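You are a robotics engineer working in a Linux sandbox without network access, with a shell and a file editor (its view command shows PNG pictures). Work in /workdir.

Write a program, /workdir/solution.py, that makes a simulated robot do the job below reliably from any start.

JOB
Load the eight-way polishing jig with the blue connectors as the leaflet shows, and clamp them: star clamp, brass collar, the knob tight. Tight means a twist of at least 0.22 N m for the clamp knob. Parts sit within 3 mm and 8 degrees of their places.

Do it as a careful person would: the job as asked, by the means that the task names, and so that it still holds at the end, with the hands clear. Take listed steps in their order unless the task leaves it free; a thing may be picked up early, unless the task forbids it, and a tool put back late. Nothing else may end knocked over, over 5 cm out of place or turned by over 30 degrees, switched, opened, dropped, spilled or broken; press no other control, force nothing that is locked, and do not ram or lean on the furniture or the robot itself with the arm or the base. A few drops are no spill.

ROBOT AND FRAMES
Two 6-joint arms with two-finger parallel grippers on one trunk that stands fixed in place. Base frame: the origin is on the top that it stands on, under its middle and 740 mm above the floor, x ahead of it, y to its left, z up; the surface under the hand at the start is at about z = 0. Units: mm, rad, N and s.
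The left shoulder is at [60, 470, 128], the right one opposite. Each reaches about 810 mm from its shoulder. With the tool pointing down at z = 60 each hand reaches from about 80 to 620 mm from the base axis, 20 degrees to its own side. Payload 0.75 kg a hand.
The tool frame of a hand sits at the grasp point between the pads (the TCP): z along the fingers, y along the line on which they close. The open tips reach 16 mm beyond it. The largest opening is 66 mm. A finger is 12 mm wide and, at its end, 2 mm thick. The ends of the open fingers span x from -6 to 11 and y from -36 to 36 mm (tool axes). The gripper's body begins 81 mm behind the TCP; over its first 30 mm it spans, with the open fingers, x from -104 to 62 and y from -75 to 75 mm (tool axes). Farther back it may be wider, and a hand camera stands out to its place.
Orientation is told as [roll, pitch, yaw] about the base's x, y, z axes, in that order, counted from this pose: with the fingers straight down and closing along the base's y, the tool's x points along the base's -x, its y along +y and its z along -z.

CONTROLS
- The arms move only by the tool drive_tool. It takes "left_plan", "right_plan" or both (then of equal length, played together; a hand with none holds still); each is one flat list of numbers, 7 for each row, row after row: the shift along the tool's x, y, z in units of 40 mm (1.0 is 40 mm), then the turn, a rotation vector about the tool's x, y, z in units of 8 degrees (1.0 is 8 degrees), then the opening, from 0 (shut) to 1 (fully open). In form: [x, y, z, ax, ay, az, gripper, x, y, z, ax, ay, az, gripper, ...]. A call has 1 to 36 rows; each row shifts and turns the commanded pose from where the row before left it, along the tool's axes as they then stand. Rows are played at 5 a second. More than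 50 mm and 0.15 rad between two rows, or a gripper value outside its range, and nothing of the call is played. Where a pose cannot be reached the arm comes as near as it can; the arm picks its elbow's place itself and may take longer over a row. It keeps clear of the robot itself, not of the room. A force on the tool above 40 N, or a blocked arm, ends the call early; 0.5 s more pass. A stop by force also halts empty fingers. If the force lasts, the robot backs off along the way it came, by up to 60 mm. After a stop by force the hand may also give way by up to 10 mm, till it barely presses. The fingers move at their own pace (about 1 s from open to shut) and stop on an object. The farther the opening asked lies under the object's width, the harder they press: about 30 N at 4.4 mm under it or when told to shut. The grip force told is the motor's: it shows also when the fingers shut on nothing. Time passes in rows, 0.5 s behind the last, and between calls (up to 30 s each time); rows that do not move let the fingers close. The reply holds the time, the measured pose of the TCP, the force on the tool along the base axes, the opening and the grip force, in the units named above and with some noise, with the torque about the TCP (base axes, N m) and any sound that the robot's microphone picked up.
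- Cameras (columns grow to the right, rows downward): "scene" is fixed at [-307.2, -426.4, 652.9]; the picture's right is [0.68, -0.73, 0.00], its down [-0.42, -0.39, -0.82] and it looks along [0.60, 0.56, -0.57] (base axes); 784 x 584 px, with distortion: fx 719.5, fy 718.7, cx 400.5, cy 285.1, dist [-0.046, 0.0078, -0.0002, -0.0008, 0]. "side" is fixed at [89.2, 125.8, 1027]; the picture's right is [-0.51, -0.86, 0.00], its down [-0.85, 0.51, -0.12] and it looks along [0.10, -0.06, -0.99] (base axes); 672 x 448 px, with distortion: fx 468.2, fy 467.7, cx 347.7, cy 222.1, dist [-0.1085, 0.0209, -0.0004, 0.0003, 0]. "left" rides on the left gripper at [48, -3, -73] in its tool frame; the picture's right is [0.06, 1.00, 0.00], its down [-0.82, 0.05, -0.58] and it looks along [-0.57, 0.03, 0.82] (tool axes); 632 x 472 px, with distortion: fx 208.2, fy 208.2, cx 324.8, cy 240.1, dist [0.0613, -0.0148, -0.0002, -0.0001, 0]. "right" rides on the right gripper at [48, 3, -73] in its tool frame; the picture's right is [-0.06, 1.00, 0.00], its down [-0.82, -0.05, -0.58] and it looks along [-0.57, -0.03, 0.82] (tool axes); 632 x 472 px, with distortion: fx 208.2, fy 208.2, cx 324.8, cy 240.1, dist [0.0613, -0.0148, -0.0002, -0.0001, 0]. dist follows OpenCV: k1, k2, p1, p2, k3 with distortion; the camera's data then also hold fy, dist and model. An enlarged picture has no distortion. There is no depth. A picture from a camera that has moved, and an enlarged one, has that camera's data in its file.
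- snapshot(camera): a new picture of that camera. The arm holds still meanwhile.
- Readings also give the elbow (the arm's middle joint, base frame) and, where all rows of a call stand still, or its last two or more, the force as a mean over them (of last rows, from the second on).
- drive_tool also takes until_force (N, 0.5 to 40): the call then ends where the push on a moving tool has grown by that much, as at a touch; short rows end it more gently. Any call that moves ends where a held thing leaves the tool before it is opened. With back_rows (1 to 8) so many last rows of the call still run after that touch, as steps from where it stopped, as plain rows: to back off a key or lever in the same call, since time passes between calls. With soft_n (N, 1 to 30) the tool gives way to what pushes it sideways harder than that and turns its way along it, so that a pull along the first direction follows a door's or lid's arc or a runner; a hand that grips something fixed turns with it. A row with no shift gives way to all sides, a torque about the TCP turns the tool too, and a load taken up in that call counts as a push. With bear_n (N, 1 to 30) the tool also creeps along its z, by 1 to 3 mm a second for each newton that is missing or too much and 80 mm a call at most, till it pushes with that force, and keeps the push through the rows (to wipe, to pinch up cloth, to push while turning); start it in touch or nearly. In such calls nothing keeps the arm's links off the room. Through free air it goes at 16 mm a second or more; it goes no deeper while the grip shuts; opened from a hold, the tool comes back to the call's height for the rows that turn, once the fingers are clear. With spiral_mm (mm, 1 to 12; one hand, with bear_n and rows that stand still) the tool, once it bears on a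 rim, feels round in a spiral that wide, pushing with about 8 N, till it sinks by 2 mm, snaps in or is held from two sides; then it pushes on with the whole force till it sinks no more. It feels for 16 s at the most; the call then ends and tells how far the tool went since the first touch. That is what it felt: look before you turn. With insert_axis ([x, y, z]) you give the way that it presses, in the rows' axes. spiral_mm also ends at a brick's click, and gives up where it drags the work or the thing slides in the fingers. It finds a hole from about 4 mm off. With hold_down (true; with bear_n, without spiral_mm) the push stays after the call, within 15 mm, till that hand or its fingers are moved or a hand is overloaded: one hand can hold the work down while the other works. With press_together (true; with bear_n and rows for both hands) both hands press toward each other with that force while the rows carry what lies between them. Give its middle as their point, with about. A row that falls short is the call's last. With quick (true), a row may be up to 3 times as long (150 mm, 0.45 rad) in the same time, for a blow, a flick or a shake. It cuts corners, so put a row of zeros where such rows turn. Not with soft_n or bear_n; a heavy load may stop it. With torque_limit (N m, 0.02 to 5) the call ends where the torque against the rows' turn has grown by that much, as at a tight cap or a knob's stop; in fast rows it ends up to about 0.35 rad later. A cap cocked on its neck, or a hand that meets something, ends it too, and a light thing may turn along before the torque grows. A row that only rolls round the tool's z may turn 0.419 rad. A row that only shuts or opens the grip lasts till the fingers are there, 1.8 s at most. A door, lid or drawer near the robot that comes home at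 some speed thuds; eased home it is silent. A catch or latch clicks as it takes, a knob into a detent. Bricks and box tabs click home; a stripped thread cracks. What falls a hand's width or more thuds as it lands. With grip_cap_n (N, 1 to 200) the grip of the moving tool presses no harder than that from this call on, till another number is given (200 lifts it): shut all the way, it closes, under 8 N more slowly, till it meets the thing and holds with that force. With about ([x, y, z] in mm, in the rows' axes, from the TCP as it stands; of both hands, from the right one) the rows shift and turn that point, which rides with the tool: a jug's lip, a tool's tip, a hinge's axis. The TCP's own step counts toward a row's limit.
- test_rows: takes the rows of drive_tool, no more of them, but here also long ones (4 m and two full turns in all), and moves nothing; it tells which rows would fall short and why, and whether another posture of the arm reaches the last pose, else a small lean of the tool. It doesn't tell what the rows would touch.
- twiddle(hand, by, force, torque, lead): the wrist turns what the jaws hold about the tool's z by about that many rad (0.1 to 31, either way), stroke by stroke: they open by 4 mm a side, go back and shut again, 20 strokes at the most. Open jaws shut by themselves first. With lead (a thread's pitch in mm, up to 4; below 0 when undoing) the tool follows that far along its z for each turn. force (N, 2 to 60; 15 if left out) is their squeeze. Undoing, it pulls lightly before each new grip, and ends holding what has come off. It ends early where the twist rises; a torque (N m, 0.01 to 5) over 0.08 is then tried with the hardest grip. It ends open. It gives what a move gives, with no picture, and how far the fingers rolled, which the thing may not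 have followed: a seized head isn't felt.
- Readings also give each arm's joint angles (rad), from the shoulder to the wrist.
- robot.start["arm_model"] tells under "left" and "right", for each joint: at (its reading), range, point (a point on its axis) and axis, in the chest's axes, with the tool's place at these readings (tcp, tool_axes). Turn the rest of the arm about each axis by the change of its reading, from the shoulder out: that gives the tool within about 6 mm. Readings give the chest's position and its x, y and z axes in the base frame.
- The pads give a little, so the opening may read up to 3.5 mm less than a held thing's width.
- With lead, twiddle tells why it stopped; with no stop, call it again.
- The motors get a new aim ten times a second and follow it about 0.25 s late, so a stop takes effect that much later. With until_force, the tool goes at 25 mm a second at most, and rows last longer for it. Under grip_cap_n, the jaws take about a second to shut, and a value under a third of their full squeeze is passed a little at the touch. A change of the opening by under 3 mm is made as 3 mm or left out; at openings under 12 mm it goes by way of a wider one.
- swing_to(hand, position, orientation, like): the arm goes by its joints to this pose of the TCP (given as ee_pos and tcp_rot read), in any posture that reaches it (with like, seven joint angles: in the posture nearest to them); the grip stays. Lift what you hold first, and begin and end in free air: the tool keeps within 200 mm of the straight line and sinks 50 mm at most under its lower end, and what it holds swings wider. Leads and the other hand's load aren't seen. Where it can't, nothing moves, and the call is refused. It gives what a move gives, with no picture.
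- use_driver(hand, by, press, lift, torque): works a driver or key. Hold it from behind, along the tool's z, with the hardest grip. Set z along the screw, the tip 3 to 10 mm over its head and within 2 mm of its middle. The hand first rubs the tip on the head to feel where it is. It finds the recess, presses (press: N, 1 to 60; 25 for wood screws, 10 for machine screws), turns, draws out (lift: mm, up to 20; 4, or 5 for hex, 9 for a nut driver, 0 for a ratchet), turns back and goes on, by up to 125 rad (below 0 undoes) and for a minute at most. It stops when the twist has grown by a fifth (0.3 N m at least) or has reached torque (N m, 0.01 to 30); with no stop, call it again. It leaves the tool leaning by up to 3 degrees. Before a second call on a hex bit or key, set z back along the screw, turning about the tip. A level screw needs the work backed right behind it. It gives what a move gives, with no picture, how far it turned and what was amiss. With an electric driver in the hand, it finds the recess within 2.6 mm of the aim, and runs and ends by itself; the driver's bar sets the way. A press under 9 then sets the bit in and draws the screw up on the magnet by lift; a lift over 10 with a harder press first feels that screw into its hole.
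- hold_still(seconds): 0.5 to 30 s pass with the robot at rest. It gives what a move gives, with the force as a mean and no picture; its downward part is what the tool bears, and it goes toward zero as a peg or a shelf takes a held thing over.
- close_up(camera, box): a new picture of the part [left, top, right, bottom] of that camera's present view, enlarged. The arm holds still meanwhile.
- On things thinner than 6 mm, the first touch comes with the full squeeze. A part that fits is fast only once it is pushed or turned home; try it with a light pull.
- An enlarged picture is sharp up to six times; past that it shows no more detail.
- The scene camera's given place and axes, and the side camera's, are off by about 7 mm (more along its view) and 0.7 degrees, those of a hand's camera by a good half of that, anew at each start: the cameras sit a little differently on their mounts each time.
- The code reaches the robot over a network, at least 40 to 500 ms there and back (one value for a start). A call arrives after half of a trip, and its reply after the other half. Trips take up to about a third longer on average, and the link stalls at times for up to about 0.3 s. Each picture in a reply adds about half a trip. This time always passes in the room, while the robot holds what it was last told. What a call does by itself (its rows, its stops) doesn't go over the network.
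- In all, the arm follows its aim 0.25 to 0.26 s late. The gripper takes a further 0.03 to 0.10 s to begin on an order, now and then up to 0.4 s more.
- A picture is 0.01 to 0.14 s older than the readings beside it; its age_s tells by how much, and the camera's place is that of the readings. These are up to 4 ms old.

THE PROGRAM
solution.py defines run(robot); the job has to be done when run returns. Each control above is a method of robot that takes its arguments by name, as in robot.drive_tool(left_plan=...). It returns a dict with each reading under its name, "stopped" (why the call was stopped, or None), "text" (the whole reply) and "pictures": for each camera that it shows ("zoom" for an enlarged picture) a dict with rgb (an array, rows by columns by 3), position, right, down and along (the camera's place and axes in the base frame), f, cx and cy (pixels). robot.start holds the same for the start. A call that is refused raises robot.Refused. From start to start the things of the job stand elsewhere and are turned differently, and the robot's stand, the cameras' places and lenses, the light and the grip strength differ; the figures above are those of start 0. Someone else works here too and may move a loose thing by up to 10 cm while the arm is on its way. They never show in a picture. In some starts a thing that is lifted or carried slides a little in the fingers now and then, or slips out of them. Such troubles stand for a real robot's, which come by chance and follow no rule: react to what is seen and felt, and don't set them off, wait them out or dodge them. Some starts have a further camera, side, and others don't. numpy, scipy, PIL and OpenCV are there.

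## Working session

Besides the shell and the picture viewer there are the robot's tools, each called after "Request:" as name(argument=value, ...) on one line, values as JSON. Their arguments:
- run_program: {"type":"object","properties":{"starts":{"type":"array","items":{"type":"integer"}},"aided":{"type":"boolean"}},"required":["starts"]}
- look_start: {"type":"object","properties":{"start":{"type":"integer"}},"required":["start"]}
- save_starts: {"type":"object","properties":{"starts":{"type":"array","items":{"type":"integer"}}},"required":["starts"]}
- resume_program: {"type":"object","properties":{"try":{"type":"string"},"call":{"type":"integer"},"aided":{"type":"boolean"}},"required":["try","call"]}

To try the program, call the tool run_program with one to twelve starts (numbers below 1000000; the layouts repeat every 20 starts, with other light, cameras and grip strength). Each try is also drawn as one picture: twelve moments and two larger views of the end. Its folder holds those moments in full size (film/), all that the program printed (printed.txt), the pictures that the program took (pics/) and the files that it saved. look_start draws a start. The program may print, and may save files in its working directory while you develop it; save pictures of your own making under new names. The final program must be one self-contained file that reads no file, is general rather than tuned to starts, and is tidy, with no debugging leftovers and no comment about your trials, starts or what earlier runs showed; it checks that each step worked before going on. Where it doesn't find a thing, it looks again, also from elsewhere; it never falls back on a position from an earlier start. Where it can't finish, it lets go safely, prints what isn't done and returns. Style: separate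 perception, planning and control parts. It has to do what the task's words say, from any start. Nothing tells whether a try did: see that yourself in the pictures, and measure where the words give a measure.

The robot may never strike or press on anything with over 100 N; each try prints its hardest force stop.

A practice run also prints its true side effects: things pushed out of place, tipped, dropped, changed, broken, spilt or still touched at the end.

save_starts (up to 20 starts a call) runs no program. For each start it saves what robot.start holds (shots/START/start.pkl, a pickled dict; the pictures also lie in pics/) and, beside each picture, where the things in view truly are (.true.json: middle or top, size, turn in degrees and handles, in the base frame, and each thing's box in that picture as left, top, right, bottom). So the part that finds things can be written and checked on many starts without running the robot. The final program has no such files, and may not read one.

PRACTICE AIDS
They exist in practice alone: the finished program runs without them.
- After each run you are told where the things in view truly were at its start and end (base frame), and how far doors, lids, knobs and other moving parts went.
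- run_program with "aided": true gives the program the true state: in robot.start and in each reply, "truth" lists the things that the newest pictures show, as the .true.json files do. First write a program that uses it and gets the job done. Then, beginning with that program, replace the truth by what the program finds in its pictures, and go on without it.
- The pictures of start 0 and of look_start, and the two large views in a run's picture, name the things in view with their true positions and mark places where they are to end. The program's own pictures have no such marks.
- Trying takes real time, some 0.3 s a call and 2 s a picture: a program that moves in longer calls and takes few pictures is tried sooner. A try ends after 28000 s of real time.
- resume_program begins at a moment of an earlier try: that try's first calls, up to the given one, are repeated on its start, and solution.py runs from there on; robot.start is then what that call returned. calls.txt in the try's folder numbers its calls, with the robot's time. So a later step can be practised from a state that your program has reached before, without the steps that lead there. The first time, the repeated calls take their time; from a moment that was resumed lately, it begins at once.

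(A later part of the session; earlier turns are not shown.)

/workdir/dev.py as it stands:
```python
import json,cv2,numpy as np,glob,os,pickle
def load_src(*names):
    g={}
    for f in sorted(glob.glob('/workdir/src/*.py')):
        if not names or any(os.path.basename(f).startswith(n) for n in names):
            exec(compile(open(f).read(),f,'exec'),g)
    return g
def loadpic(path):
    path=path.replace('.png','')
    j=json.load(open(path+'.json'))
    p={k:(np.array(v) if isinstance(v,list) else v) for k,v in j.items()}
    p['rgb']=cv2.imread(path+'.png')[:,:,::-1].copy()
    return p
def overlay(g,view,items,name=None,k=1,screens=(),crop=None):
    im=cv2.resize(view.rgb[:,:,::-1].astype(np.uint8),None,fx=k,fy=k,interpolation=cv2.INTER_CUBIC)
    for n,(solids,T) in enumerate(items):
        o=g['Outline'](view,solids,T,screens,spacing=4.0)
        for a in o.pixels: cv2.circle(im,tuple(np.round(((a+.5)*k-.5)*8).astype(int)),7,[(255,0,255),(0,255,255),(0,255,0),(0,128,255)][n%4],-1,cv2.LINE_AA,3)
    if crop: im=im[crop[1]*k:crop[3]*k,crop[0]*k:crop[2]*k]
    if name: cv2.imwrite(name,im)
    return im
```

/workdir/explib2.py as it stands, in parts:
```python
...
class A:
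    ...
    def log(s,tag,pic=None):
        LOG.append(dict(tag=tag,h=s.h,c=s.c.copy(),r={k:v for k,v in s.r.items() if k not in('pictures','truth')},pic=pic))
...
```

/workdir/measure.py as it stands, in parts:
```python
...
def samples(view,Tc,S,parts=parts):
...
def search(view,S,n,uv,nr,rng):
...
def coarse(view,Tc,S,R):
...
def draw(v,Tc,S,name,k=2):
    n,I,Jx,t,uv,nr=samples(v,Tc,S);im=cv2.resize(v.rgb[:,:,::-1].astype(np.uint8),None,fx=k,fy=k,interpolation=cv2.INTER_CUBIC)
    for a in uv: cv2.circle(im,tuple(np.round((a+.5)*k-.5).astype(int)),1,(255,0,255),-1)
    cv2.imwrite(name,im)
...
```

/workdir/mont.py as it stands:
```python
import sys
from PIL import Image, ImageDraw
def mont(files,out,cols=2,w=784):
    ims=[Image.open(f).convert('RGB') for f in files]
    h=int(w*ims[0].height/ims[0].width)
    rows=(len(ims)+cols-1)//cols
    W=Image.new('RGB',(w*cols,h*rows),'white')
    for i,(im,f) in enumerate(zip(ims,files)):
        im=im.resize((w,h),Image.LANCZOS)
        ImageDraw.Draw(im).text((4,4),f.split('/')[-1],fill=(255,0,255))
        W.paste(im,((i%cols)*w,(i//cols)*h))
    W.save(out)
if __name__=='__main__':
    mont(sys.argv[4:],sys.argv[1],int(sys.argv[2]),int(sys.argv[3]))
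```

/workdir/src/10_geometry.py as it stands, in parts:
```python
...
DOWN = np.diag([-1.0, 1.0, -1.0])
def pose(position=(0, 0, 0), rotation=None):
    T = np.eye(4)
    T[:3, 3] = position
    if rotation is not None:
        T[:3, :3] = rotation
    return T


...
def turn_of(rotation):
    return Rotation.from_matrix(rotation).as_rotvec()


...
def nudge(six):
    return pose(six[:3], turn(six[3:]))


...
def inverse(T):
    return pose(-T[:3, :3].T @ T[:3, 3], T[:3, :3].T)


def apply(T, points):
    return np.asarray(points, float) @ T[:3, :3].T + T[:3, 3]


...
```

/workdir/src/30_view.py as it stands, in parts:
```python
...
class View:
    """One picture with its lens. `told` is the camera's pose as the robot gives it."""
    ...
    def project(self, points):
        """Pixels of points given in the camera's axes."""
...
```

Request:
run_program(starts=[21,22,23,25,28,29,31,32,33,34], aided=true)

```text
start 21: the program ran to its end; ended at 68 s after 48 calls; force stops 0; side effects: none; picture: runs/008_start21/film.png
truly, at the start (base frame, mm): unpolished connector middle [190.0, 279.0, 36.0], turned -90.0 degrees; unpolished connector middle [190.0, 247.0, 36.0], turned -90.0 degrees; unpolished connector middle [190.0, 183.0, 36.0], turned -90.0 degrees; unpolished connector middle [190.0, 151.0, 36.0], turned -90.0 degrees; unpolished connector middle [190.0, -151.0, 36.0], turned -90.0 degrees; unpolished connector middle [190.0, -215.0, 36.0], turned -90.0 degrees; unpolished connector middle [190.0, -247.0, 36.0], turned -90.0 degrees; unpolished connector middle [190.0, -279.0, 36.0], turned -90.0 degrees; star clamp middle [44.0, 319.0, 17.0], turned 122.0 degrees; brass collar middle [263.0, -235.0, 6.0], turned -140.0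 degrees; clamp knob middle [309.0, -172.0, 10.0], turned -51.0 degrees; leaflet middle [538.0, -72.0, 133.0], turned -96.0 degrees; eight-way polishing jig middle [255.0, 0.0, 56.0], turned -90.0 degrees; unpolished connector middle [190.0, -183.0, 36.0], turned -90.0 degrees; unpolished connector middle [190.0, 215.0, 36.0], turned -90.0 degrees; scrap tray middle [260.0, -460.0, 18.0], turned -90.0 degrees
truly, at the end (base frame, mm): unpolished connector middle [190.0, 247.0, 36.0], turned -90.0 degrees; unpolished connector middle [190.0, 183.0, 36.0], turned -90.0 degrees; unpolished connector middle [190.0, 151.0, 36.0], turned -90.0 degrees; unpolished connector middle [190.0, -151.0, 36.0], turned -90.0 degrees; unpolished connector middle [190.0, -215.0, 36.0], turned -90.0 degrees; unpolished connector middle [190.0, -247.0, 36.0], turned -90.0 degrees; unpolished connector middle [190.0, -279.0, 36.0], turned -90.0 degrees; star clamp middle [44.0, 319.0, 17.0], turned 122.0 degrees; brass collar middle [263.0, -235.0, 6.0], turned -140.0 degrees; clamp knob middle [309.0, -172.0, 10.0], turned -51.0 degrees; brass thumb nut middle [255.0, -600.0, 53.0], turned -90.0 degrees; scrap tray middle [260.0, -460.0, 18.0], turned -90.0 degrees; guide pulley middle [255.0, -642.0, 23.0], turned -90.0 degrees; bridge bar middle [255.0, -700.0, 41.0], turned -90.0 degrees; capstan roller middle [255.0, -700.0, 23.0], turned -90.0 degrees; guide head plate middle [255.0, -700.0, 27.0], turned -90.0 degrees

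start 22: the program ran to its end; ended at 84 s after 48 calls; force stops 0; side effects: none; picture: runs/008_start22/film.png
truly, at the start (base frame, mm): unpolished connector middle [240.0, 329.0, 36.0], turned -90.0 degrees; unpolished connector middle [240.0, 297.0, 36.0], turned -90.0 degrees; unpolished connector middle [240.0, 233.0, 36.0], turned -90.0 degrees; unpolished connector middle [240.0, 201.0, 36.0], turned -90.0 degrees; unpolished connector middle [240.0, -101.0, 36.0], turned -90.0 degrees; unpolished connector middle [240.0, -165.0, 36.0], turned -90.0 degrees; unpolished connector middle [240.0, -197.0, 36.0], turned -90.0 degrees; unpolished connector middle [240.0, -229.0, 36.0], turned -90.0 degrees; star clamp middle [131.0, 131.0, 17.0], turned -113.0 degrees; brass collar middle [408.0, -153.0, 6.0], turned -77.0 degrees; clamp knob middle [370.0, -95.0, 10.0], turned 3.0 degrees; unpolished connector middle [240.0, -133.0, 36.0], turned -90.0 degrees; eight-way polishing jig middle [305.0, 50.0, 56.0], turned -90.0 degrees; unpolished connector middle [240.0, 265.0, 36.0], turned -90.0 degrees; leaflet middle [583.0, 14.0, 133.0], turned -95.0 degrees; scrap tray middle [310.0, -410.0, 18.0], turned -90.0 degrees
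truly, at the end (base frame, mm): unpolished connector middle [240.0, 329.0, 36.0], turned -90.0 degrees; unpolished connector middle [240.0, 297.0, 36.0], turned -90.0 degrees; unpolished connector middle [240.0, 233.0, 36.0], turned -90.0 degrees; unpolished connector middle [240.0, 201.0, 36.0], turned -90.0 degrees; unpolished connector middle [240.0, -101.0, 36.0], turned -90.0 degrees; unpolished connector middle [240.0, -165.0, 36.0], turned -90.0 degrees; unpolished connector middle [240.0, -197.0, 36.0], turned -90.0 degrees; unpolished connector middle [240.0, -229.0, 36.0], turned -90.0 degrees; star clamp middle [131.0, 131.0, 17.0], turned -113.0 degrees; brass collar middle [408.0, -153.0, 6.0], turned -77.0 degrees; clamp knob middle [370.0, -95.0, 10.0], turned 3.0 degrees; brass thumb nut middle [305.0, -550.0, 53.0], turned -90.0 degrees; scrap tray middle [310.0, -410.0, 18.0], turned -90.0 degrees; guide pulley middle [305.0, -592.0, 23.0], turned -90.0 degrees; bridge bar middle [305.0, -650.0, 41.0], turned -90.0 degrees; capstan roller middle [305.0, -650.0, 23.0], turned -90.0 degrees

start 23: the program crashed; ended at 2 s after 1 calls; force stops 0; side effects: none; picture: runs/008_start23/film.png
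truly, at the start (base frame, mm): unpolished connector middle [190.0, 379.0, 36.0], turned -90.0 degrees; unpolished connector middle [190.0, 347.0, 36.0], turned -90.0 degrees; unpolished connector middle [190.0, 283.0, 36.0], turned -90.0 degrees; unpolished connector middle [190.0, 251.0, 36.0], turned -90.0 degrees; unpolished connector middle [190.0, -51.0, 36.0], turned -90.0 degrees; unpolished connector middle [190.0, -115.0, 36.0], turned -90.0 degrees; unpolished connector middle [190.0, -147.0, 36.0], turned -90.0 degrees; unpolished connector middle [190.0, -179.0, 36.0], turned -90.0 degrees; star clamp middle [315.0, 236.0, 17.0], turned -152.0 degrees; brass collar middle [63.0, -189.0, 6.0], turned -80.0 degrees; clamp knob middle [347.0, -131.0, 10.0], turned 103.0 degrees; unpolished connector middle [190.0, -83.0, 36.0], turned -90.0 degrees; eight-way polishing jig middle [255.0, 100.0, 56.0], turned -90.0 degrees; unpolished connector middle [190.0, 315.0, 36.0], turned -90.0 degrees; leaflet middle [551.0, 86.0, 133.0], turned -91.0 degrees; scrap tray middle [260.0, -360.0, 18.0], turned -90.0 degrees
truly, at the end (base frame, mm): unpolished connector middle [190.0, 379.0, 36.0], turned -90.0 degrees; unpolished connector middle [190.0, 347.0, 36.0], turned -90.0 degrees; unpolished connector middle [190.0, 283.0, 36.0], turned -90.0 degrees; unpolished connector middle [190.0, 251.0, 36.0], turned -90.0 degrees; unpolished connector middle [190.0, -51.0, 36.0], turned -90.0 degrees; unpolished connector middle [190.0, -115.0, 36.0], turned -90.0 degrees; unpolished connector middle [190.0, -147.0, 36.0], turned -90.0 degrees; unpolished connector middle [190.0, -179.0, 36.0], turned -90.0 degrees; star clamp middle [315.0, 236.0, 17.0],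 turned -152.0 degrees; brass collar middle [63.0, -189.0, 6.0], turned -80.0 degrees; clamp knob middle [347.0, -131.0, 10.0], turned 103.0 degrees; unpolished connector middle [190.0, -83.0, 36.0], turned -90.0 degrees; eight-way polishing jig middle [255.0, 100.0, 56.0], turned -90.0 degrees; unpolished connector middle [190.0, 315.0, 36.0], turned -90.0 degrees; leaflet middle [551.0, 86.0, 133.0], turned -91.0 degrees; scrap tray middle [260.0, -360.0, 18.0], turned -90.0 degrees
  r = _umath_linalg.det(a, signature=signature)
Traceback (most recent call last):
  File "solution.py", line 279, in run
    p=a.k.forward(a.c)[:3,3];a.go(down(min(p[0],330),p[1],300),still=0)
                             ~~~~^^^^^^^^^^^^^^^^^^^^^^^^^^^^^^^^^^^^^^
  File "solution.py", line 267, in go
    for i in range(0,len(Ts),36): s.send(Ts[i:i+36],tag)
                                  ~~~~~~^^^^^^^^^^^^^^^^
  File "solution.py", line 258, in send
    s.c=s.k.solve(T1,s.c)
        ~~~~~~~~~^^^^^^^^
  File "solution.py", line 238, in solve
    miss = np.r_[target[:3, 3] - T[:3, 3], turn_of(target[:3, :3] @ T[:3, :3].T)] * weights
                                           ~~~~~~~^^^^^^^^^^^^^^^^^^^^^^^^^^^^^^
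  File "solution.py", line 28, in turn_of
    return Rotation.from_matrix(rotation).as_rotvec()
           ~~~~~~~~~~~~~~~~~~~~^^^^^^^^^^
  File "scipy/spatial/transform/_rotation.pyx", line 1159, in scipy.spatial.transform._rotation.Rotation.from_matrix
numpy.linalg.LinAlgError: SVD did not converge

start 25: the program ran to its end; ended at 57 s after 39 calls; force stops 0; side effects: none; picture: runs/008_start25/film.png
truly, at the start (base frame, mm): unpolished connector middle [240.0, 429.0, 36.0], turned -90.0 degrees; unpolished connector middle [240.0, 397.0, 36.0], turned -90.0 degrees; unpolished connector middle [240.0, 333.0, 36.0], turned -90.0 degrees; unpolished connector middle [240.0, 301.0, 36.0], turned -90.0 degrees; unpolished connector middle [240.0, -1.0, 36.0], turned -90.0 degrees; unpolished connector middle [240.0, -65.0, 36.0], turned -90.0 degrees; unpolished connector middle [240.0, -97.0, 36.0], turned -90.0 degrees; unpolished connector middle [240.0, -129.0, 36.0], turned -90.0 degrees; star clamp middle [108.0, 135.0, 17.0], turned 39.0 degrees; brass collar middle [325.0, -167.0, 6.0], turned -162.0 degrees; clamp knob middle [164.0, 22.0, 10.0], turned -100.0 degrees; brass thumb nut middle [305.0, -450.0, 53.0], turned -90.0 degrees; guide pulley middle [305.0, -492.0, 23.0], turned -90.0 degrees; bridge bar middle [305.0, -550.0, 41.0], turned -90.0 degrees; capstan roller middle [305.0, -550.0, 23.0], turned -90.0 degrees; leaflet middle [569.0, -550.0, 133.0], turned -90.0 degrees
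truly, at the end (base frame, mm): unpolished connector middle [240.0, 429.0, 36.0], turned -90.0 degrees; unpolished connector middle [240.0, 397.0, 36.0], turned -90.0 degrees; unpolished connector middle [240.0, 333.0, 36.0], turned -90.0 degrees; unpolished connector middle [240.0, 301.0, 36.0], turned -90.0 degrees; unpolished connector middle [240.0, -1.0, 36.0], turned -90.0 degrees; unpolished connector middle [240.0, -65.0, 36.0], turned -90.0 degrees; unpolished connector middle [240.0, -97.0, 36.0], turned -90.0 degrees; unpolished connector middle [240.0, -129.0, 36.0], turned -90.0 degrees; star clamp middle [108.0, 135.0, 17.0], turned 39.0 degrees; brass collar middle [325.0, -167.0, 6.0], turned -162.0 degrees; clamp knob middle [164.0, 22.0, 10.0], turned -100.0 degrees; brass thumb nut middle [305.0, -450.0, 53.0], turned -90.0 degrees; bridge bar middle [305.0, -550.0, 41.0], turned -90.0 degrees; guide pulley middle [305.0, -492.0, 23.0], turned -90.0 degrees; capstan roller middle [305.0, -550.0, 23.0], turned -90.0 degrees; unpolished connector middle [240.0, 365.0, 36.0], turned -90.0 degrees

start 28: the program crashed; ended at 1 s after 1 calls; force stops 0; side effects: none; picture: runs/008_start28/film.png
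truly, at the start (base frame, mm): unpolished connector middle [240.0, 329.0, 36.0], turned -90.0 degrees; unpolished connector middle [240.0, 297.0, 36.0], turned -90.0 degrees; unpolished connector middle [240.0, 233.0, 36.0], turned -90.0 degrees; unpolished connector middle [240.0, 201.0, 36.0], turned -90.0 degrees; unpolished connector middle [240.0, -101.0, 36.0], turned -90.0 degrees; unpolished connector middle [240.0, -165.0, 36.0], turned -90.0 degrees; unpolished connector middle [240.0, -197.0, 36.0], turned -90.0 degrees; unpolished connector middle [240.0, -229.0, 36.0], turned -90.0 degrees; star clamp middle [118.0, 237.0, 17.0], turned -164.0 degrees; brass collar middle [330.0, -211.0, 6.0], turned 138.0 degrees; clamp knob middle [166.0, 80.0, 10.0], turned 171.0 degrees; eight-way polishing jig middle [305.0, 50.0, 56.0], turned -90.0 degrees; unpolished connector middle [240.0, -133.0, 36.0], turned -90.0 degrees; unpolished connector middle [240.0, 265.0, 36.0], turned -90.0 degrees; leaflet middle [577.0, 12.0, 133.0], turned -102.0 degrees
truly, at the end (base frame, mm): unpolished connector middle [240.0, 329.0, 36.0], turned -90.0 degrees; unpolished connector middle [240.0, 297.0, 36.0], turned -90.0 degrees; unpolished connector middle [240.0, 233.0, 36.0], turned -90.0 degrees; unpolished connector middle [240.0, 201.0, 36.0], turned -90.0 degrees; unpolished connector middle [240.0, -101.0, 36.0], turned -90.0 degrees; unpolished connector middle [240.0, -165.0, 36.0], turned -90.0 degrees; unpolished connector middle [240.0, -197.0, 36.0], turned -90.0 degrees; unpolished connector middle [240.0, -229.0, 36.0], turned -90.0 degrees; star clamp middle [118.0, 237.0, 17.0], turned -164.0 degrees; brass collar middle [330.0, -211.0, 6.0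], turned 138.0 degrees; clamp knob middle [166.0, 80.0, 10.0], turned 171.0 degrees; eight-way polishing jig middle [305.0, 50.0, 56.0], turned -90.0 degrees; unpolished connector middle [240.0, -133.0, 36.0], turned -90.0 degrees; unpolished connector middle [240.0, 265.0, 36.0], turned -90.0 degrees; leaflet middle [577.0, 12.0, 133.0], turned -102.0 degrees
  r = _umath_linalg.det(a, signature=signature)
Traceback (most recent call last):
  File "solution.py", line 279, in run
    p=a.k.forward(a.c)[:3,3];a.go(down(min(p[0],330),p[1],300),still=0)
                             ~~~~^^^^^^^^^^^^^^^^^^^^^^^^^^^^^^^^^^^^^^
  File "solution.py", line 267, in go
    for i in range(0,len(Ts),36): s.send(Ts[i:i+36],tag)
                                  ~~~~~~^^^^^^^^^^^^^^^^
  File "solution.py", line 258, in send
    s.c=s.k.solve(T1,s.c)
        ~~~~~~~~~^^^^^^^^
  File "solution.py", line 238, in solve
    miss = np.r_[target[:3, 3] - T[:3, 3], turn_of(target[:3, :3] @ T[:3, :3].T)] * weights
                                           ~~~~~~~^^^^^^^^^^^^^^^^^^^^^^^^^^^^^^
  File "solution.py", line 28, in turn_of
    return Rotation.from_matrix(rotation).as_rotvec()
           ~~~~~~~~~~~~~~~~~~~~^^^^^^^^^^
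  File "scipy/spatial/transform/_rotation.pyx", line 1159, in scipy.spatial.transform._rotation.Rotation.from_matrix
numpy.linalg.LinAlgError: SVD did not converge

start 29: the program ran to its end; ended at 56 s after 39 calls; force stops 0; side effects: none; picture: runs/008_start29/film.png
truly, at the start (base frame, mm): unpolished connector middle [240.0, 429.0, 36.0], turned -90.0 degrees; unpolished connector middle [240.0, 397.0, 36.0], turned -90.0 degrees; unpolished connector middle [240.0, 333.0, 36.0], turned -90.0 degrees; unpolished connector middle [240.0, 301.0, 36.0], turned -90.0 degrees; unpolished connector middle [240.0, -1.0, 36.0], turned -90.0 degrees; unpolished connector middle [240.0, -65.0, 36.0], turned -90.0 degrees; unpolished connector middle [240.0, -97.0, 36.0], turned -90.0 degrees; unpolished connector middle [240.0, -129.0, 36.0], turned -90.0 degrees; star clamp middle [342.0, 455.0, 17.0], turned -9.0 degrees; brass collar middle [151.0, 133.0, 6.0], turned 10.0 degrees; clamp knob middle [113.0, 16.0, 10.0], turned -23.0 degrees; brass thumb nut middle [305.0, -450.0, 53.0], turned -90.0 degrees; bridge bar middle [305.0, -550.0, 41.0], turned -90.0 degrees; guide pulley middle [305.0, -492.0, 23.0], turned -90.0 degrees; capstan roller middle [305.0, -550.0, 23.0], turned -90.0 degrees; leaflet middle [569.0, -550.0, 133.0], turned -90.0 degrees
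truly, at the end (base frame, mm): unpolished connector middle [240.0, 429.0, 36.0], turned -90.0 degrees; unpolished connector middle [240.0, 397.0, 36.0], turned -90.0 degrees; unpolished connector middle [240.0, 333.0, 36.0], turned -90.0 degrees; unpolished connector middle [240.0, 301.0, 36.0], turned -90.0 degrees; unpolished connector middle [240.0, -1.0, 36.0], turned -90.0 degrees; unpolished connector middle [240.0, -65.0, 36.0], turned -90.0 degrees; unpolished connector middle [240.0, -97.0, 36.0], turned -90.0 degrees; unpolished connector middle [240.0, -129.0, 36.0], turned -90.0 degrees; star clamp middle [342.0, 455.0, 17.0], turned -9.0 degrees; brass collar middle [151.0, 133.0, 6.0], turned 10.0 degrees; clamp knob middle [113.0, 16.0, 10.0], turned -23.0 degrees; brass thumb nut middle [305.0, -450.0, 53.0], turned -90.0 degrees; bridge bar middle [305.0, -550.0, 41.0], turned -90.0 degrees; guide pulley middle [305.0, -492.0, 23.0], turned -90.0 degrees; capstan roller middle [305.0, -550.0, 23.0], turned -90.0 degrees; unpolished connector middle [240.0, 365.0, 36.0], turned -90.0 degrees

start 31: the program crashed; ended at 1 s after 1 calls; force stops 0; side effects: none; picture: runs/008_start31/film.png
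truly, at the start (base frame, mm): unpolished connector middle [240.0, 279.0, 36.0], turned -90.0 degrees; unpolished connector middle [240.0, 247.0, 36.0], turned -90.0 degrees; unpolished connector middle [240.0, 183.0, 36.0], turned -90.0 degrees; unpolished connector middle [240.0, 151.0, 36.0], turned -90.0 degrees; unpolished connector middle [240.0, -151.0, 36.0], turned -90.0 degrees; unpolished connector middle [240.0, -215.0, 36.0], turned -90.0 degrees; unpolished connector middle [240.0, -247.0, 36.0], turned -90.0 degrees; unpolished connector middle [240.0, -279.0, 36.0], turned -90.0 degrees; star clamp middle [128.0, 235.0, 17.0], turned 54.0 degrees; brass collar middle [418.0, 23.0, 6.0], turned -42.0 degrees; clamp knob middle [353.0, 107.0, 10.0], turned -43.0 degrees; eight-way polishing jig middle [305.0, 0.0, 56.0], turned -90.0 degrees; unpolished connector middle [240.0, 215.0, 36.0], turned -90.0 degrees; unpolished connector middle [240.0, -183.0, 36.0], turned -90.0 degrees; leaflet middle [595.0, 8.0, 133.0], turned -100.0 degrees
truly, at the end (base frame, mm): unpolished connector middle [240.0, 279.0, 36.0], turned -90.0 degrees; unpolished connector middle [240.0, 247.0, 36.0], turned -90.0 degrees; unpolished connector middle [240.0, 183.0, 36.0], turned -90.0 degrees; unpolished connector middle [240.0, 151.0, 36.0], turned -90.0 degrees; unpolished connector middle [240.0, -151.0, 36.0], turned -90.0 degrees; unpolished connector middle [240.0, -215.0, 36.0], turned -90.0 degrees; unpolished connector middle [240.0, -247.0, 36.0], turned -90.0 degrees; unpolished connector middle [240.0, -279.0, 36.0], turned -90.0 degrees; star clamp middle [128.0, 235.0, 17.0], turned 54.0 degrees; brass collar middle [418.0, 23.0, 6.0], turned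 -42.0 degrees; clamp knob middle [353.0, 107.0, 10.0], turned -43.0 degrees; eight-way polishing jig middle [305.0, 0.0, 56.0], turned -90.0 degrees; unpolished connector middle [240.0, -183.0, 36.0], turned -90.0 degrees; unpolished connector middle [240.0, 215.0, 36.0], turned -90.0 degrees; leaflet middle [595.0, 8.0, 133.0], turned -100.0 degrees
  r = _umath_linalg.det(a, signature=signature)
Traceback (most recent call last):
  File "solution.py", line 279, in run
    p=a.k.forward(a.c)[:3,3];a.go(down(min(p[0],330),p[1],300),still=0)
                             ~~~~^^^^^^^^^^^^^^^^^^^^^^^^^^^^^^^^^^^^^^
  File "solution.py", line 267, in go
    for i in range(0,len(Ts),36): s.send(Ts[i:i+36],tag)
                                  ~~~~~~^^^^^^^^^^^^^^^^
  File "solution.py", line 258, in send
    s.c=s.k.solve(T1,s.c)
        ~~~~~~~~~^^^^^^^^
  File "solution.py", line 238, in solve
    miss = np.r_[target[:3, 3] - T[:3, 3], turn_of(target[:3, :3] @ T[:3, :3].T)] * weights
                                           ~~~~~~~^^^^^^^^^^^^^^^^^^^^^^^^^^^^^^
  File "solution.py", line 28, in turn_of
    return Rotation.from_matrix(rotation).as_rotvec()
           ~~~~~~~~~~~~~~~~~~~~^^^^^^^^^^
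  File "scipy/spatial/transform/_rotation.pyx", line 1159, in scipy.spatial.transform._rotation.Rotation.from_matrix
numpy.linalg.LinAlgError: SVD did not converge

start 32: the program ran to its end; ended at 91 s after 48 calls; force stops 0; side effects: none; picture: runs/008_start32/film.png
truly, at the start (base frame, mm): unpolished connector middle [190.0, 279.0, 36.0], turned -90.0 degrees; unpolished connector middle [190.0, 247.0, 36.0], turned -90.0 degrees; unpolished connector middle [190.0, 183.0, 36.0], turned -90.0 degrees; unpolished connector middle [190.0, 151.0, 36.0], turned -90.0 degrees; unpolished connector middle [190.0, -151.0, 36.0], turned -90.0 degrees; unpolished connector middle [190.0, -215.0, 36.0], turned -90.0 degrees; unpolished connector middle [190.0, -247.0, 36.0], turned -90.0 degrees; unpolished connector middle [190.0, -279.0, 36.0], turned -90.0 degrees; star clamp middle [310.0, 268.0, 17.0], turned 127.0 degrees; brass collar middle [137.0, 67.0, 6.0], turned 46.0 degrees; clamp knob middle [119.0, -346.0, 10.0], turned 179.0 degrees; unpolished connector middle [190.0, 215.0, 36.0], turned -90.0 degrees; eight-way polishing jig middle [255.0, 0.0, 56.0], turned -90.0 degrees; leaflet middle [503.0, -40.0, 133.0], turned -86.0 degrees; unpolished connector middle [190.0, -183.0, 36.0], turned -90.0 degrees; scrap tray middle [260.0, -460.0, 18.0], turned -90.0 degrees
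truly, at the end (base frame, mm): unpolished connector middle [190.0, 279.0, 36.0], turned -90.0 degrees; unpolished connector middle [190.0, 247.0, 36.0], turned -90.0 degrees; unpolished connector middle [190.0, 183.0, 36.0], turned -90.0 degrees; unpolished connector middle [190.0, 151.0, 36.0], turned -90.0 degrees; unpolished connector middle [190.0, -151.0, 36.0], turned -90.0 degrees; unpolished connector middle [190.0, -215.0, 36.0], turned -90.0 degrees; unpolished connector middle [190.0, -247.0, 36.0], turned -90.0 degrees; unpolished connector middle [190.0, -279.0, 36.0], turned -90.0 degrees; star clamp middle [310.0, 268.0, 17.0], turned 127.0 degrees; brass collar middle [137.0, 67.0, 6.0], turned 46.0 degrees; clamp knob middle [119.0, -346.0, 10.0], turned 179.0 degrees; brass thumb nut middle [255.0, -600.0, 53.0], turned -90.0 degrees; scrap tray middle [260.0, -460.0, 18.0], turned -90.0 degrees; guide pulley middle [255.0, -642.0, 23.0], turned -90.0 degrees; bridge bar middle [255.0, -700.0, 41.0], turned -90.0 degrees; capstan roller middle [255.0, -700.0, 23.0], turned -90.0 degrees

start 33: the program crashed; ended at 3 s after 2 calls; force stops 0; side effects: none; picture: runs/008_start33/film.png
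truly, at the start (base frame, mm): unpolished connector middle [240.0, 329.0, 36.0], turned -90.0 degrees; unpolished connector middle [240.0, 297.0, 36.0], turned -90.0 degrees; unpolished connector middle [240.0, 233.0, 36.0], turned -90.0 degrees; unpolished connector middle [240.0, 201.0, 36.0], turned -90.0 degrees; unpolished connector middle [240.0, -101.0, 36.0], turned -90.0 degrees; unpolished connector middle [240.0, -165.0, 36.0], turned -90.0 degrees; unpolished connector middle [240.0, -197.0, 36.0], turned -90.0 degrees; unpolished connector middle [240.0, -229.0, 36.0], turned -90.0 degrees; star clamp middle [325.0, 225.0, 17.0], turned 101.0 degrees; brass collar middle [183.0, -51.0, 6.0], turned -88.0 degrees; clamp knob middle [43.0, -207.0, 10.0], turned 40.0 degrees; unpolished connector middle [240.0, -133.0, 36.0], turned -90.0 degrees; eight-way polishing jig middle [305.0, 50.0, 56.0], turned -90.0 degrees; leaflet middle [506.0, 176.0, 133.0], turned -86.0 degrees; unpolished connector middle [240.0, 265.0, 36.0], turned -90.0 degrees; scrap tray middle [310.0, -410.0, 18.0], turned -90.0 degrees
truly, at the end (base frame, mm): unpolished connector middle [240.0, 329.0, 36.0], turned -90.0 degrees; unpolished connector middle [240.0, 297.0, 36.0], turned -90.0 degrees; unpolished connector middle [240.0, 233.0, 36.0], turned -90.0 degrees; unpolished connector middle [240.0, 201.0, 36.0], turned -90.0 degrees; unpolished connector middle [240.0, -101.0, 36.0], turned -90.0 degrees; unpolished connector middle [240.0, -165.0, 36.0], turned -90.0 degrees; unpolished connector middle [240.0, -197.0, 36.0], turned -90.0 degrees; unpolished connector middle [240.0, -229.0, 36.0], turned -90.0 degrees; star clamp middle [325.0, 225.0, 17.0],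 turned 101.0 degrees; brass collar middle [183.0, -51.0, 6.0], turned -88.0 degrees; clamp knob middle [43.0, -207.0, 10.0], turned 40.0 degrees; unpolished connector middle [240.0, -133.0, 36.0], turned -90.0 degrees; eight-way polishing jig middle [305.0, 50.0, 56.0], turned -90.0 degrees; unpolished connector middle [240.0, 265.0, 36.0], turned -90.0 degrees; leaflet middle [506.0, 176.0, 133.0], turned -86.0 degrees
Traceback (most recent call last):
  File "solution.py", line 279, in run
    p=a.k.forward(a.c)[:3,3];a.go(down(min(p[0],330),p[1],300),still=0)
                             ~~~~^^^^^^^^^^^^^^^^^^^^^^^^^^^^^^^^^^^^^^
  File "solution.py", line 267, in go
    for i in range(0,len(Ts),36): s.send(Ts[i:i+36],tag)
                                  ~~~~~~^^^^^^^^^^^^^^^^
  File "solution.py", line 260, in send
    s.log(tag)
    ~~~~~^^^^^
  File "solution.py", line 262, in log
    LOG.append(dict(tag=tag,h=s.h,c=s.c.copy(),r={k:v for k,v in s.r.items() if k not in('pictures','truth')},pic=pic))
                                    ^^^^^^^^
AttributeError: 'NoneType' object has no attribute 'copy'

start 34: the program crashed; ended at 2 s after 1 calls; force stops 0; side effects: none; picture: runs/008_start34/film.png
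truly, at the start (base frame, mm): unpolished connector middle [240.0, 329.0, 36.0], turned -90.0 degrees; unpolished connector middle [240.0, 297.0, 36.0], turned -90.0 degrees; unpolished connector middle [240.0, 233.0, 36.0], turned -90.0 degrees; unpolished connector middle [240.0, 201.0, 36.0], turned -90.0 degrees; unpolished connector middle [240.0, -101.0, 36.0], turned -90.0 degrees; unpolished connector middle [240.0, -165.0, 36.0], turned -90.0 degrees; unpolished connector middle [240.0, -197.0, 36.0], turned -90.0 degrees; unpolished connector middle [240.0, -229.0, 36.0], turned -90.0 degrees; star clamp middle [69.0, 314.0, 17.0], turned 158.0 degrees; brass collar middle [142.0, -170.0, 6.0], turned 86.0 degrees; clamp knob middle [453.0, -24.0, 10.0], turned 11.0 degrees; eight-way polishing jig middle [305.0, 50.0, 56.0], turned -90.0 degrees; unpolished connector middle [240.0, -133.0, 36.0], turned -90.0 degrees; unpolished connector middle [240.0, 265.0, 36.0], turned -90.0 degrees; leaflet middle [607.0, -16.0, 133.0], turned -94.0 degrees
truly, at the end (base frame, mm): unpolished connector middle [240.0, 329.0, 36.0], turned -90.0 degrees; unpolished connector middle [240.0, 297.0, 36.0], turned -90.0 degrees; unpolished connector middle [240.0, 233.0, 36.0], turned -90.0 degrees; unpolished connector middle [240.0, 201.0, 36.0], turned -90.0 degrees; unpolished connector middle [240.0, -101.0, 36.0], turned -90.0 degrees; unpolished connector middle [240.0, -165.0, 36.0], turned -90.0 degrees; unpolished connector middle [240.0, -197.0, 36.0], turned -90.0 degrees; unpolished connector middle [240.0, -229.0, 36.0], turned -90.0 degrees; star clamp middle [69.0, 314.0, 17.0], turned 158.0 degrees; brass collar middle [142.0, -170.0, 6.0], turned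 86.0 degrees; clamp knob middle [453.0, -24.0, 10.0], turned 11.0 degrees; eight-way polishing jig middle [305.0, 50.0, 56.0], turned -90.0 degrees; unpolished connector middle [240.0, -133.0, 36.0], turned -90.0 degrees; unpolished connector middle [240.0, 265.0, 36.0], turned -90.0 degrees; leaflet middle [607.0, -16.0, 133.0], turned -94.0 degrees
  r = _umath_linalg.det(a, signature=signature)
Traceback (most recent call last):
  File "solution.py", line 279, in run
    p=a.k.forward(a.c)[:3,3];a.go(down(min(p[0],330),p[1],300),still=0)
                             ~~~~^^^^^^^^^^^^^^^^^^^^^^^^^^^^^^^^^^^^^^
  File "solution.py", line 267, in go
    for i in range(0,len(Ts),36): s.send(Ts[i:i+36],tag)
                                  ~~~~~~^^^^^^^^^^^^^^^^
  File "solution.py", line 258, in send
    s.c=s.k.solve(T1,s.c)
        ~~~~~~~~~^^^^^^^^
  File "solution.py", line 238, in solve
    miss = np.r_[target[:3, 3] - T[:3, 3], turn_of(target[:3, :3] @ T[:3, :3].T)] * weights
                                           ~~~~~~~^^^^^^^^^^^^^^^^^^^^^^^^^^^^^^
  File "solution.py", line 28, in turn_of
    return Rotation.from_matrix(rotation).as_rotvec()
           ~~~~~~~~~~~~~~~~~~~~^^^^^^^^^^
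  File "scipy/spatial/transform/_rotation.pyx", line 1159, in scipy.spatial.transform._rotation.Rotation.from_matrix
numpy.linalg.LinAlgError: SVD did not converge
```

```bash
cd /workdir; ls runs
```

```text
002_start4
003_start0
004_start0
005_start0
006_start0
007_start0
008_start21
008_start22
008_start23
008_start25
008_start28
008_start29
008_start31
008_start32
008_start33
008_start34
```

```bash
cd /workdir
cat > an4.py <<'EOF'
import pickle,cv2,numpy as np
am,LOG,j=pickle.load(open('runs/008_start22/log.pkl','rb'))
ims=[l['pic']['rgb'] for l in LOG if l['tag'] in('svA','svB')]+[l['pic']['rgb'] for l in LOG if l['tag']=='fing' and l['h']=='left']
ims=[cv2.resize(i,(632,472)) for i in ims]
ims[4:]=[(255*(i/255.)**.5).astype(np.uint8) for i in ims[4:]]
cv2.imwrite('pics/m1.png',np.vstack([np.hstack(ims[i:i+2]) for i in (0,2,4)])[:,:,::-1])
for l in LOG:
    if l['tag']=='fing': print(l['h'],l['r'][l['h']+'_gripper_width'],l['pic']['f'],l['pic']['cx'],l['pic']['cy'],l['pic']['rgb'].shape)
EOF
python3 an4.py
```

```text
left 66.0 511.0 315.3 265.9 (472, 632, 3)
right 66.0 511.0 315.3 265.9 (472, 632, 3)
left 19.4 511.0 315.3 265.9 (472, 632, 3)
right 19.6 511.0 315.3 265.9 (472, 632, 3)
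```

View /workdir/pics/m1.png

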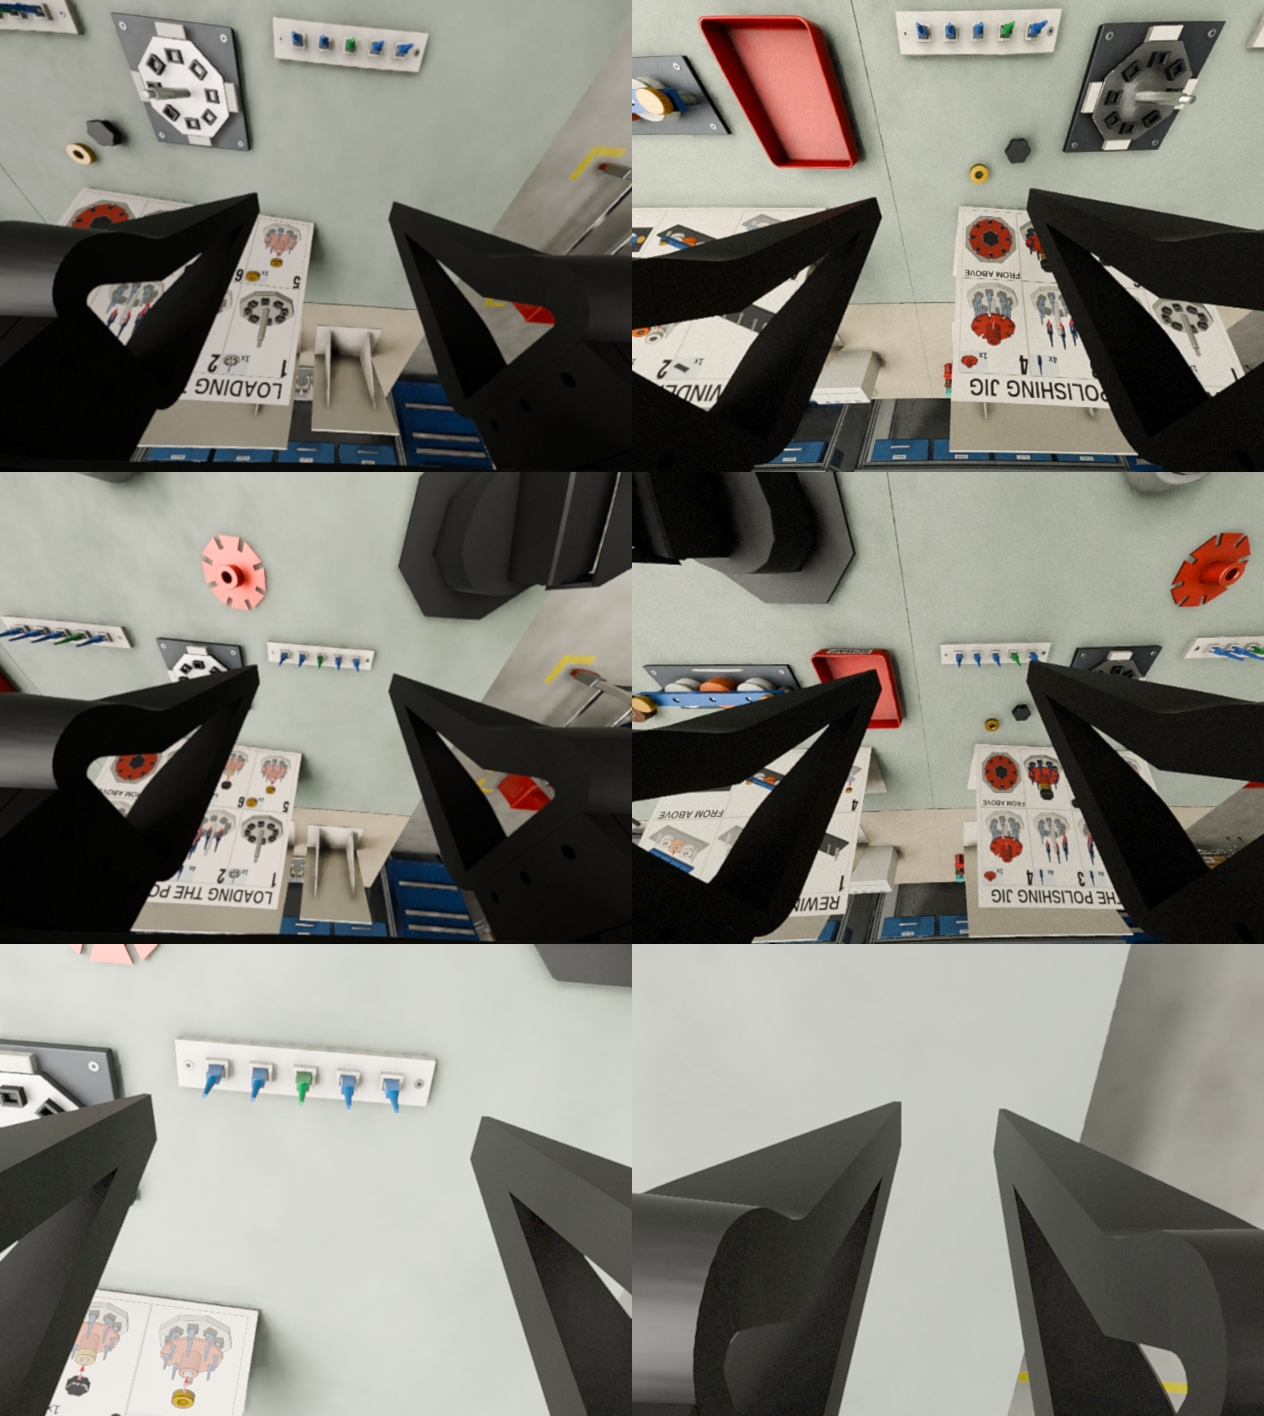

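```bash
cd /workdir; cat > m4.py <<'EOF'
import measure
from measure import *
np.set_printoptions(linewidth=200,suppress=True,precision=2)
def tool_pose(r,h): return pose(r[h+'_ee_pos'],Rotation.from_euler('xyz',r[h+'_tcp_rot']).as_matrix()@DOWN)
def fparts(p,w):
    S=[]
    for s in (1,-1):
        V=[[x,s*(w/2+y),16] for x in (p['a'],-p['a']) for y in (p['d0'],p['d1'])]+[[x,s*(w/2+y),-24] for x in (p['A'],-p['A2']) for y in (p['D0'],p['D1'])]
        S.append((np.array(V),'dark'))
    return S
p=dict(a=5.5,d0=0,d1=2,A=14,A2=14,D0=2,D1=16)
cams=[]
for s in (21,22,25,29,32):
    am,LOG,j=pickle.load(open(f'runs/008_start{s}/log.pkl','rb'))
    for h in ('left','right'):
        L=[l for l in LOG if l['tag']=='fing' and l['h']==h]
        vs=[View(l['pic']) for l in L];M=inverse(tool_pose(L[0]['r'],h))@vs[0].told
        cams.append([vs,[l['r'][h+'_gripper_width'] for l in L],M,np.zeros(6)])
        if s==21: print(h,M)
sig=np.array([2.3,2.3,2.3,.004,.004,.004])
def Tc(c,e): return c[2]@nudge(e*sig)
for c in cams:
    T1=coarse(c[0][0],c[2],fparts(p,66),40);d=turn_of((inverse(c[2])@T1)[:3,:3]);c[3][:2]=np.array([d[1],-d[0]])*100/2.3
free=list(p)
for rng in (25,18,12,8,5,4,3):
    D=[]
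    for c in cams:
        for v,w in zip(c[0],c[1]):
            S=fparts(p,w);n,I,Jx,t,uv,nr=samples(v,Tc(c,c[3]),S);V=np.vstack([x for x,_ in S]);X=V[I]*(1-t)+V[Jx]*t
            m=X[:,2]>np.where(X[:,0]>0,-8,-22);n,I,Jx,t,uv,nr=n[m],I[m],Jx[m],t[m],uv[m],nr[m]
            q,wt=search(v,S,n,uv,nr,rng);D.append((I,Jx,t,nr,q,wt))
    def res(x):
        pp=dict(zip(free,x));out=[(x[:7]-[p[k] for k in free])*.2];k=0
        for i,c in enumerate(cams):
            e=x[7+6*i:13+6*i];out.append(e*.3)
            for v,w in zip(c[0],c[1]):
                I,Jx,t,nr,q,wt=D[k];k+=1;V=np.vstack([a for a,_ in fparts(pp,w)])
                out.append(wt*((v.project(apply(inverse(Tc(c,e)),V[I]*(1-t)+V[Jx]*t))-q)*nr).sum(1))
        return np.concatenate(out)
    r=least_squares(res,np.r_[[p[k] for k in free],np.concatenate([c[3] for c in cams])],loss='cauchy',f_scale=max(.4,rng/6),max_nfev=15)
    p=dict(zip(free,r.x))
    for i,c in enumerate(cams): c[3]=r.x[7+6*i:13+6*i]
print({k:round(float(v),2) for k,v in p.items()},np.median(np.abs(r.fun)))
E=np.array([np.r_[(Tc(c,c[3])-c[2])[:3,3],c[3][3:]*4] for c in cams]);print(E,E.mean(0),E.std(0))
for k in (0,1): draw(cams[2][0][k],Tc(cams[2],cams[2][3]),fparts(p,cams[2][1][k]),f'pics/o{k}.png',1)
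pickle.dump((p,[Tc(c,c[3]) for c in cams]),open('F.pkl','wb'))
EOF
python3 m4.py; python3 mont.py pics/m1.png 2 632 pics/o[01].png
```

```text
left [[  0.06  -0.82  -0.57  47.58]
 [  1.     0.05   0.03  -2.72]
 [  0.    -0.57   0.82 -73.43]
 [  0.     0.     0.     1.  ]]
right [[ -0.06  -0.82  -0.57  47.98]
 [  1.    -0.05  -0.04   2.49]
 [  0.    -0.57   0.82 -73.53]
 [  0.     0.     0.     1.  ]]
{'a': 4.99, 'd0': -0.01, 'd1': 1.66, 'A': 12.84, 'A2': 19.5, 'D0': 4.06, 'D1': 19.76} 0.11144053715217947
[[  -4.24   -4.51   -1.88  -10.76    1.53   -6.92]
 [  -7.8    -0.69    3.43   -0.93    0.19    5.57]
 [  -1.1    -0.26   -6.12   -6.42    2.4    -9.62]
 [  -8.32    3.18    3.96    2.75  -10.33   -3.66]
 [  -6.94    4.73    0.77   -4.2     1.49   -1.06]
 [   0.88   -1.17   -1.63   -7.41    2.49    4.02]
 [  -9.9    -1.5    -0.84    0.02   10.84   -1.45]
 [  -1.96    0.57    1.47    0.75   -0.89    3.96]
 [  -8.48   -2.11   -1.22    1.64    1.22   -3.91]
 [ -34.37  -40.22   -8.21  373.89  442.51 -184.8 ]] [ -8.22  -4.2   -1.03  34.93  45.15 -19.79] [  9.36  12.26   3.65 113.06 132.54  55.2 ]
```

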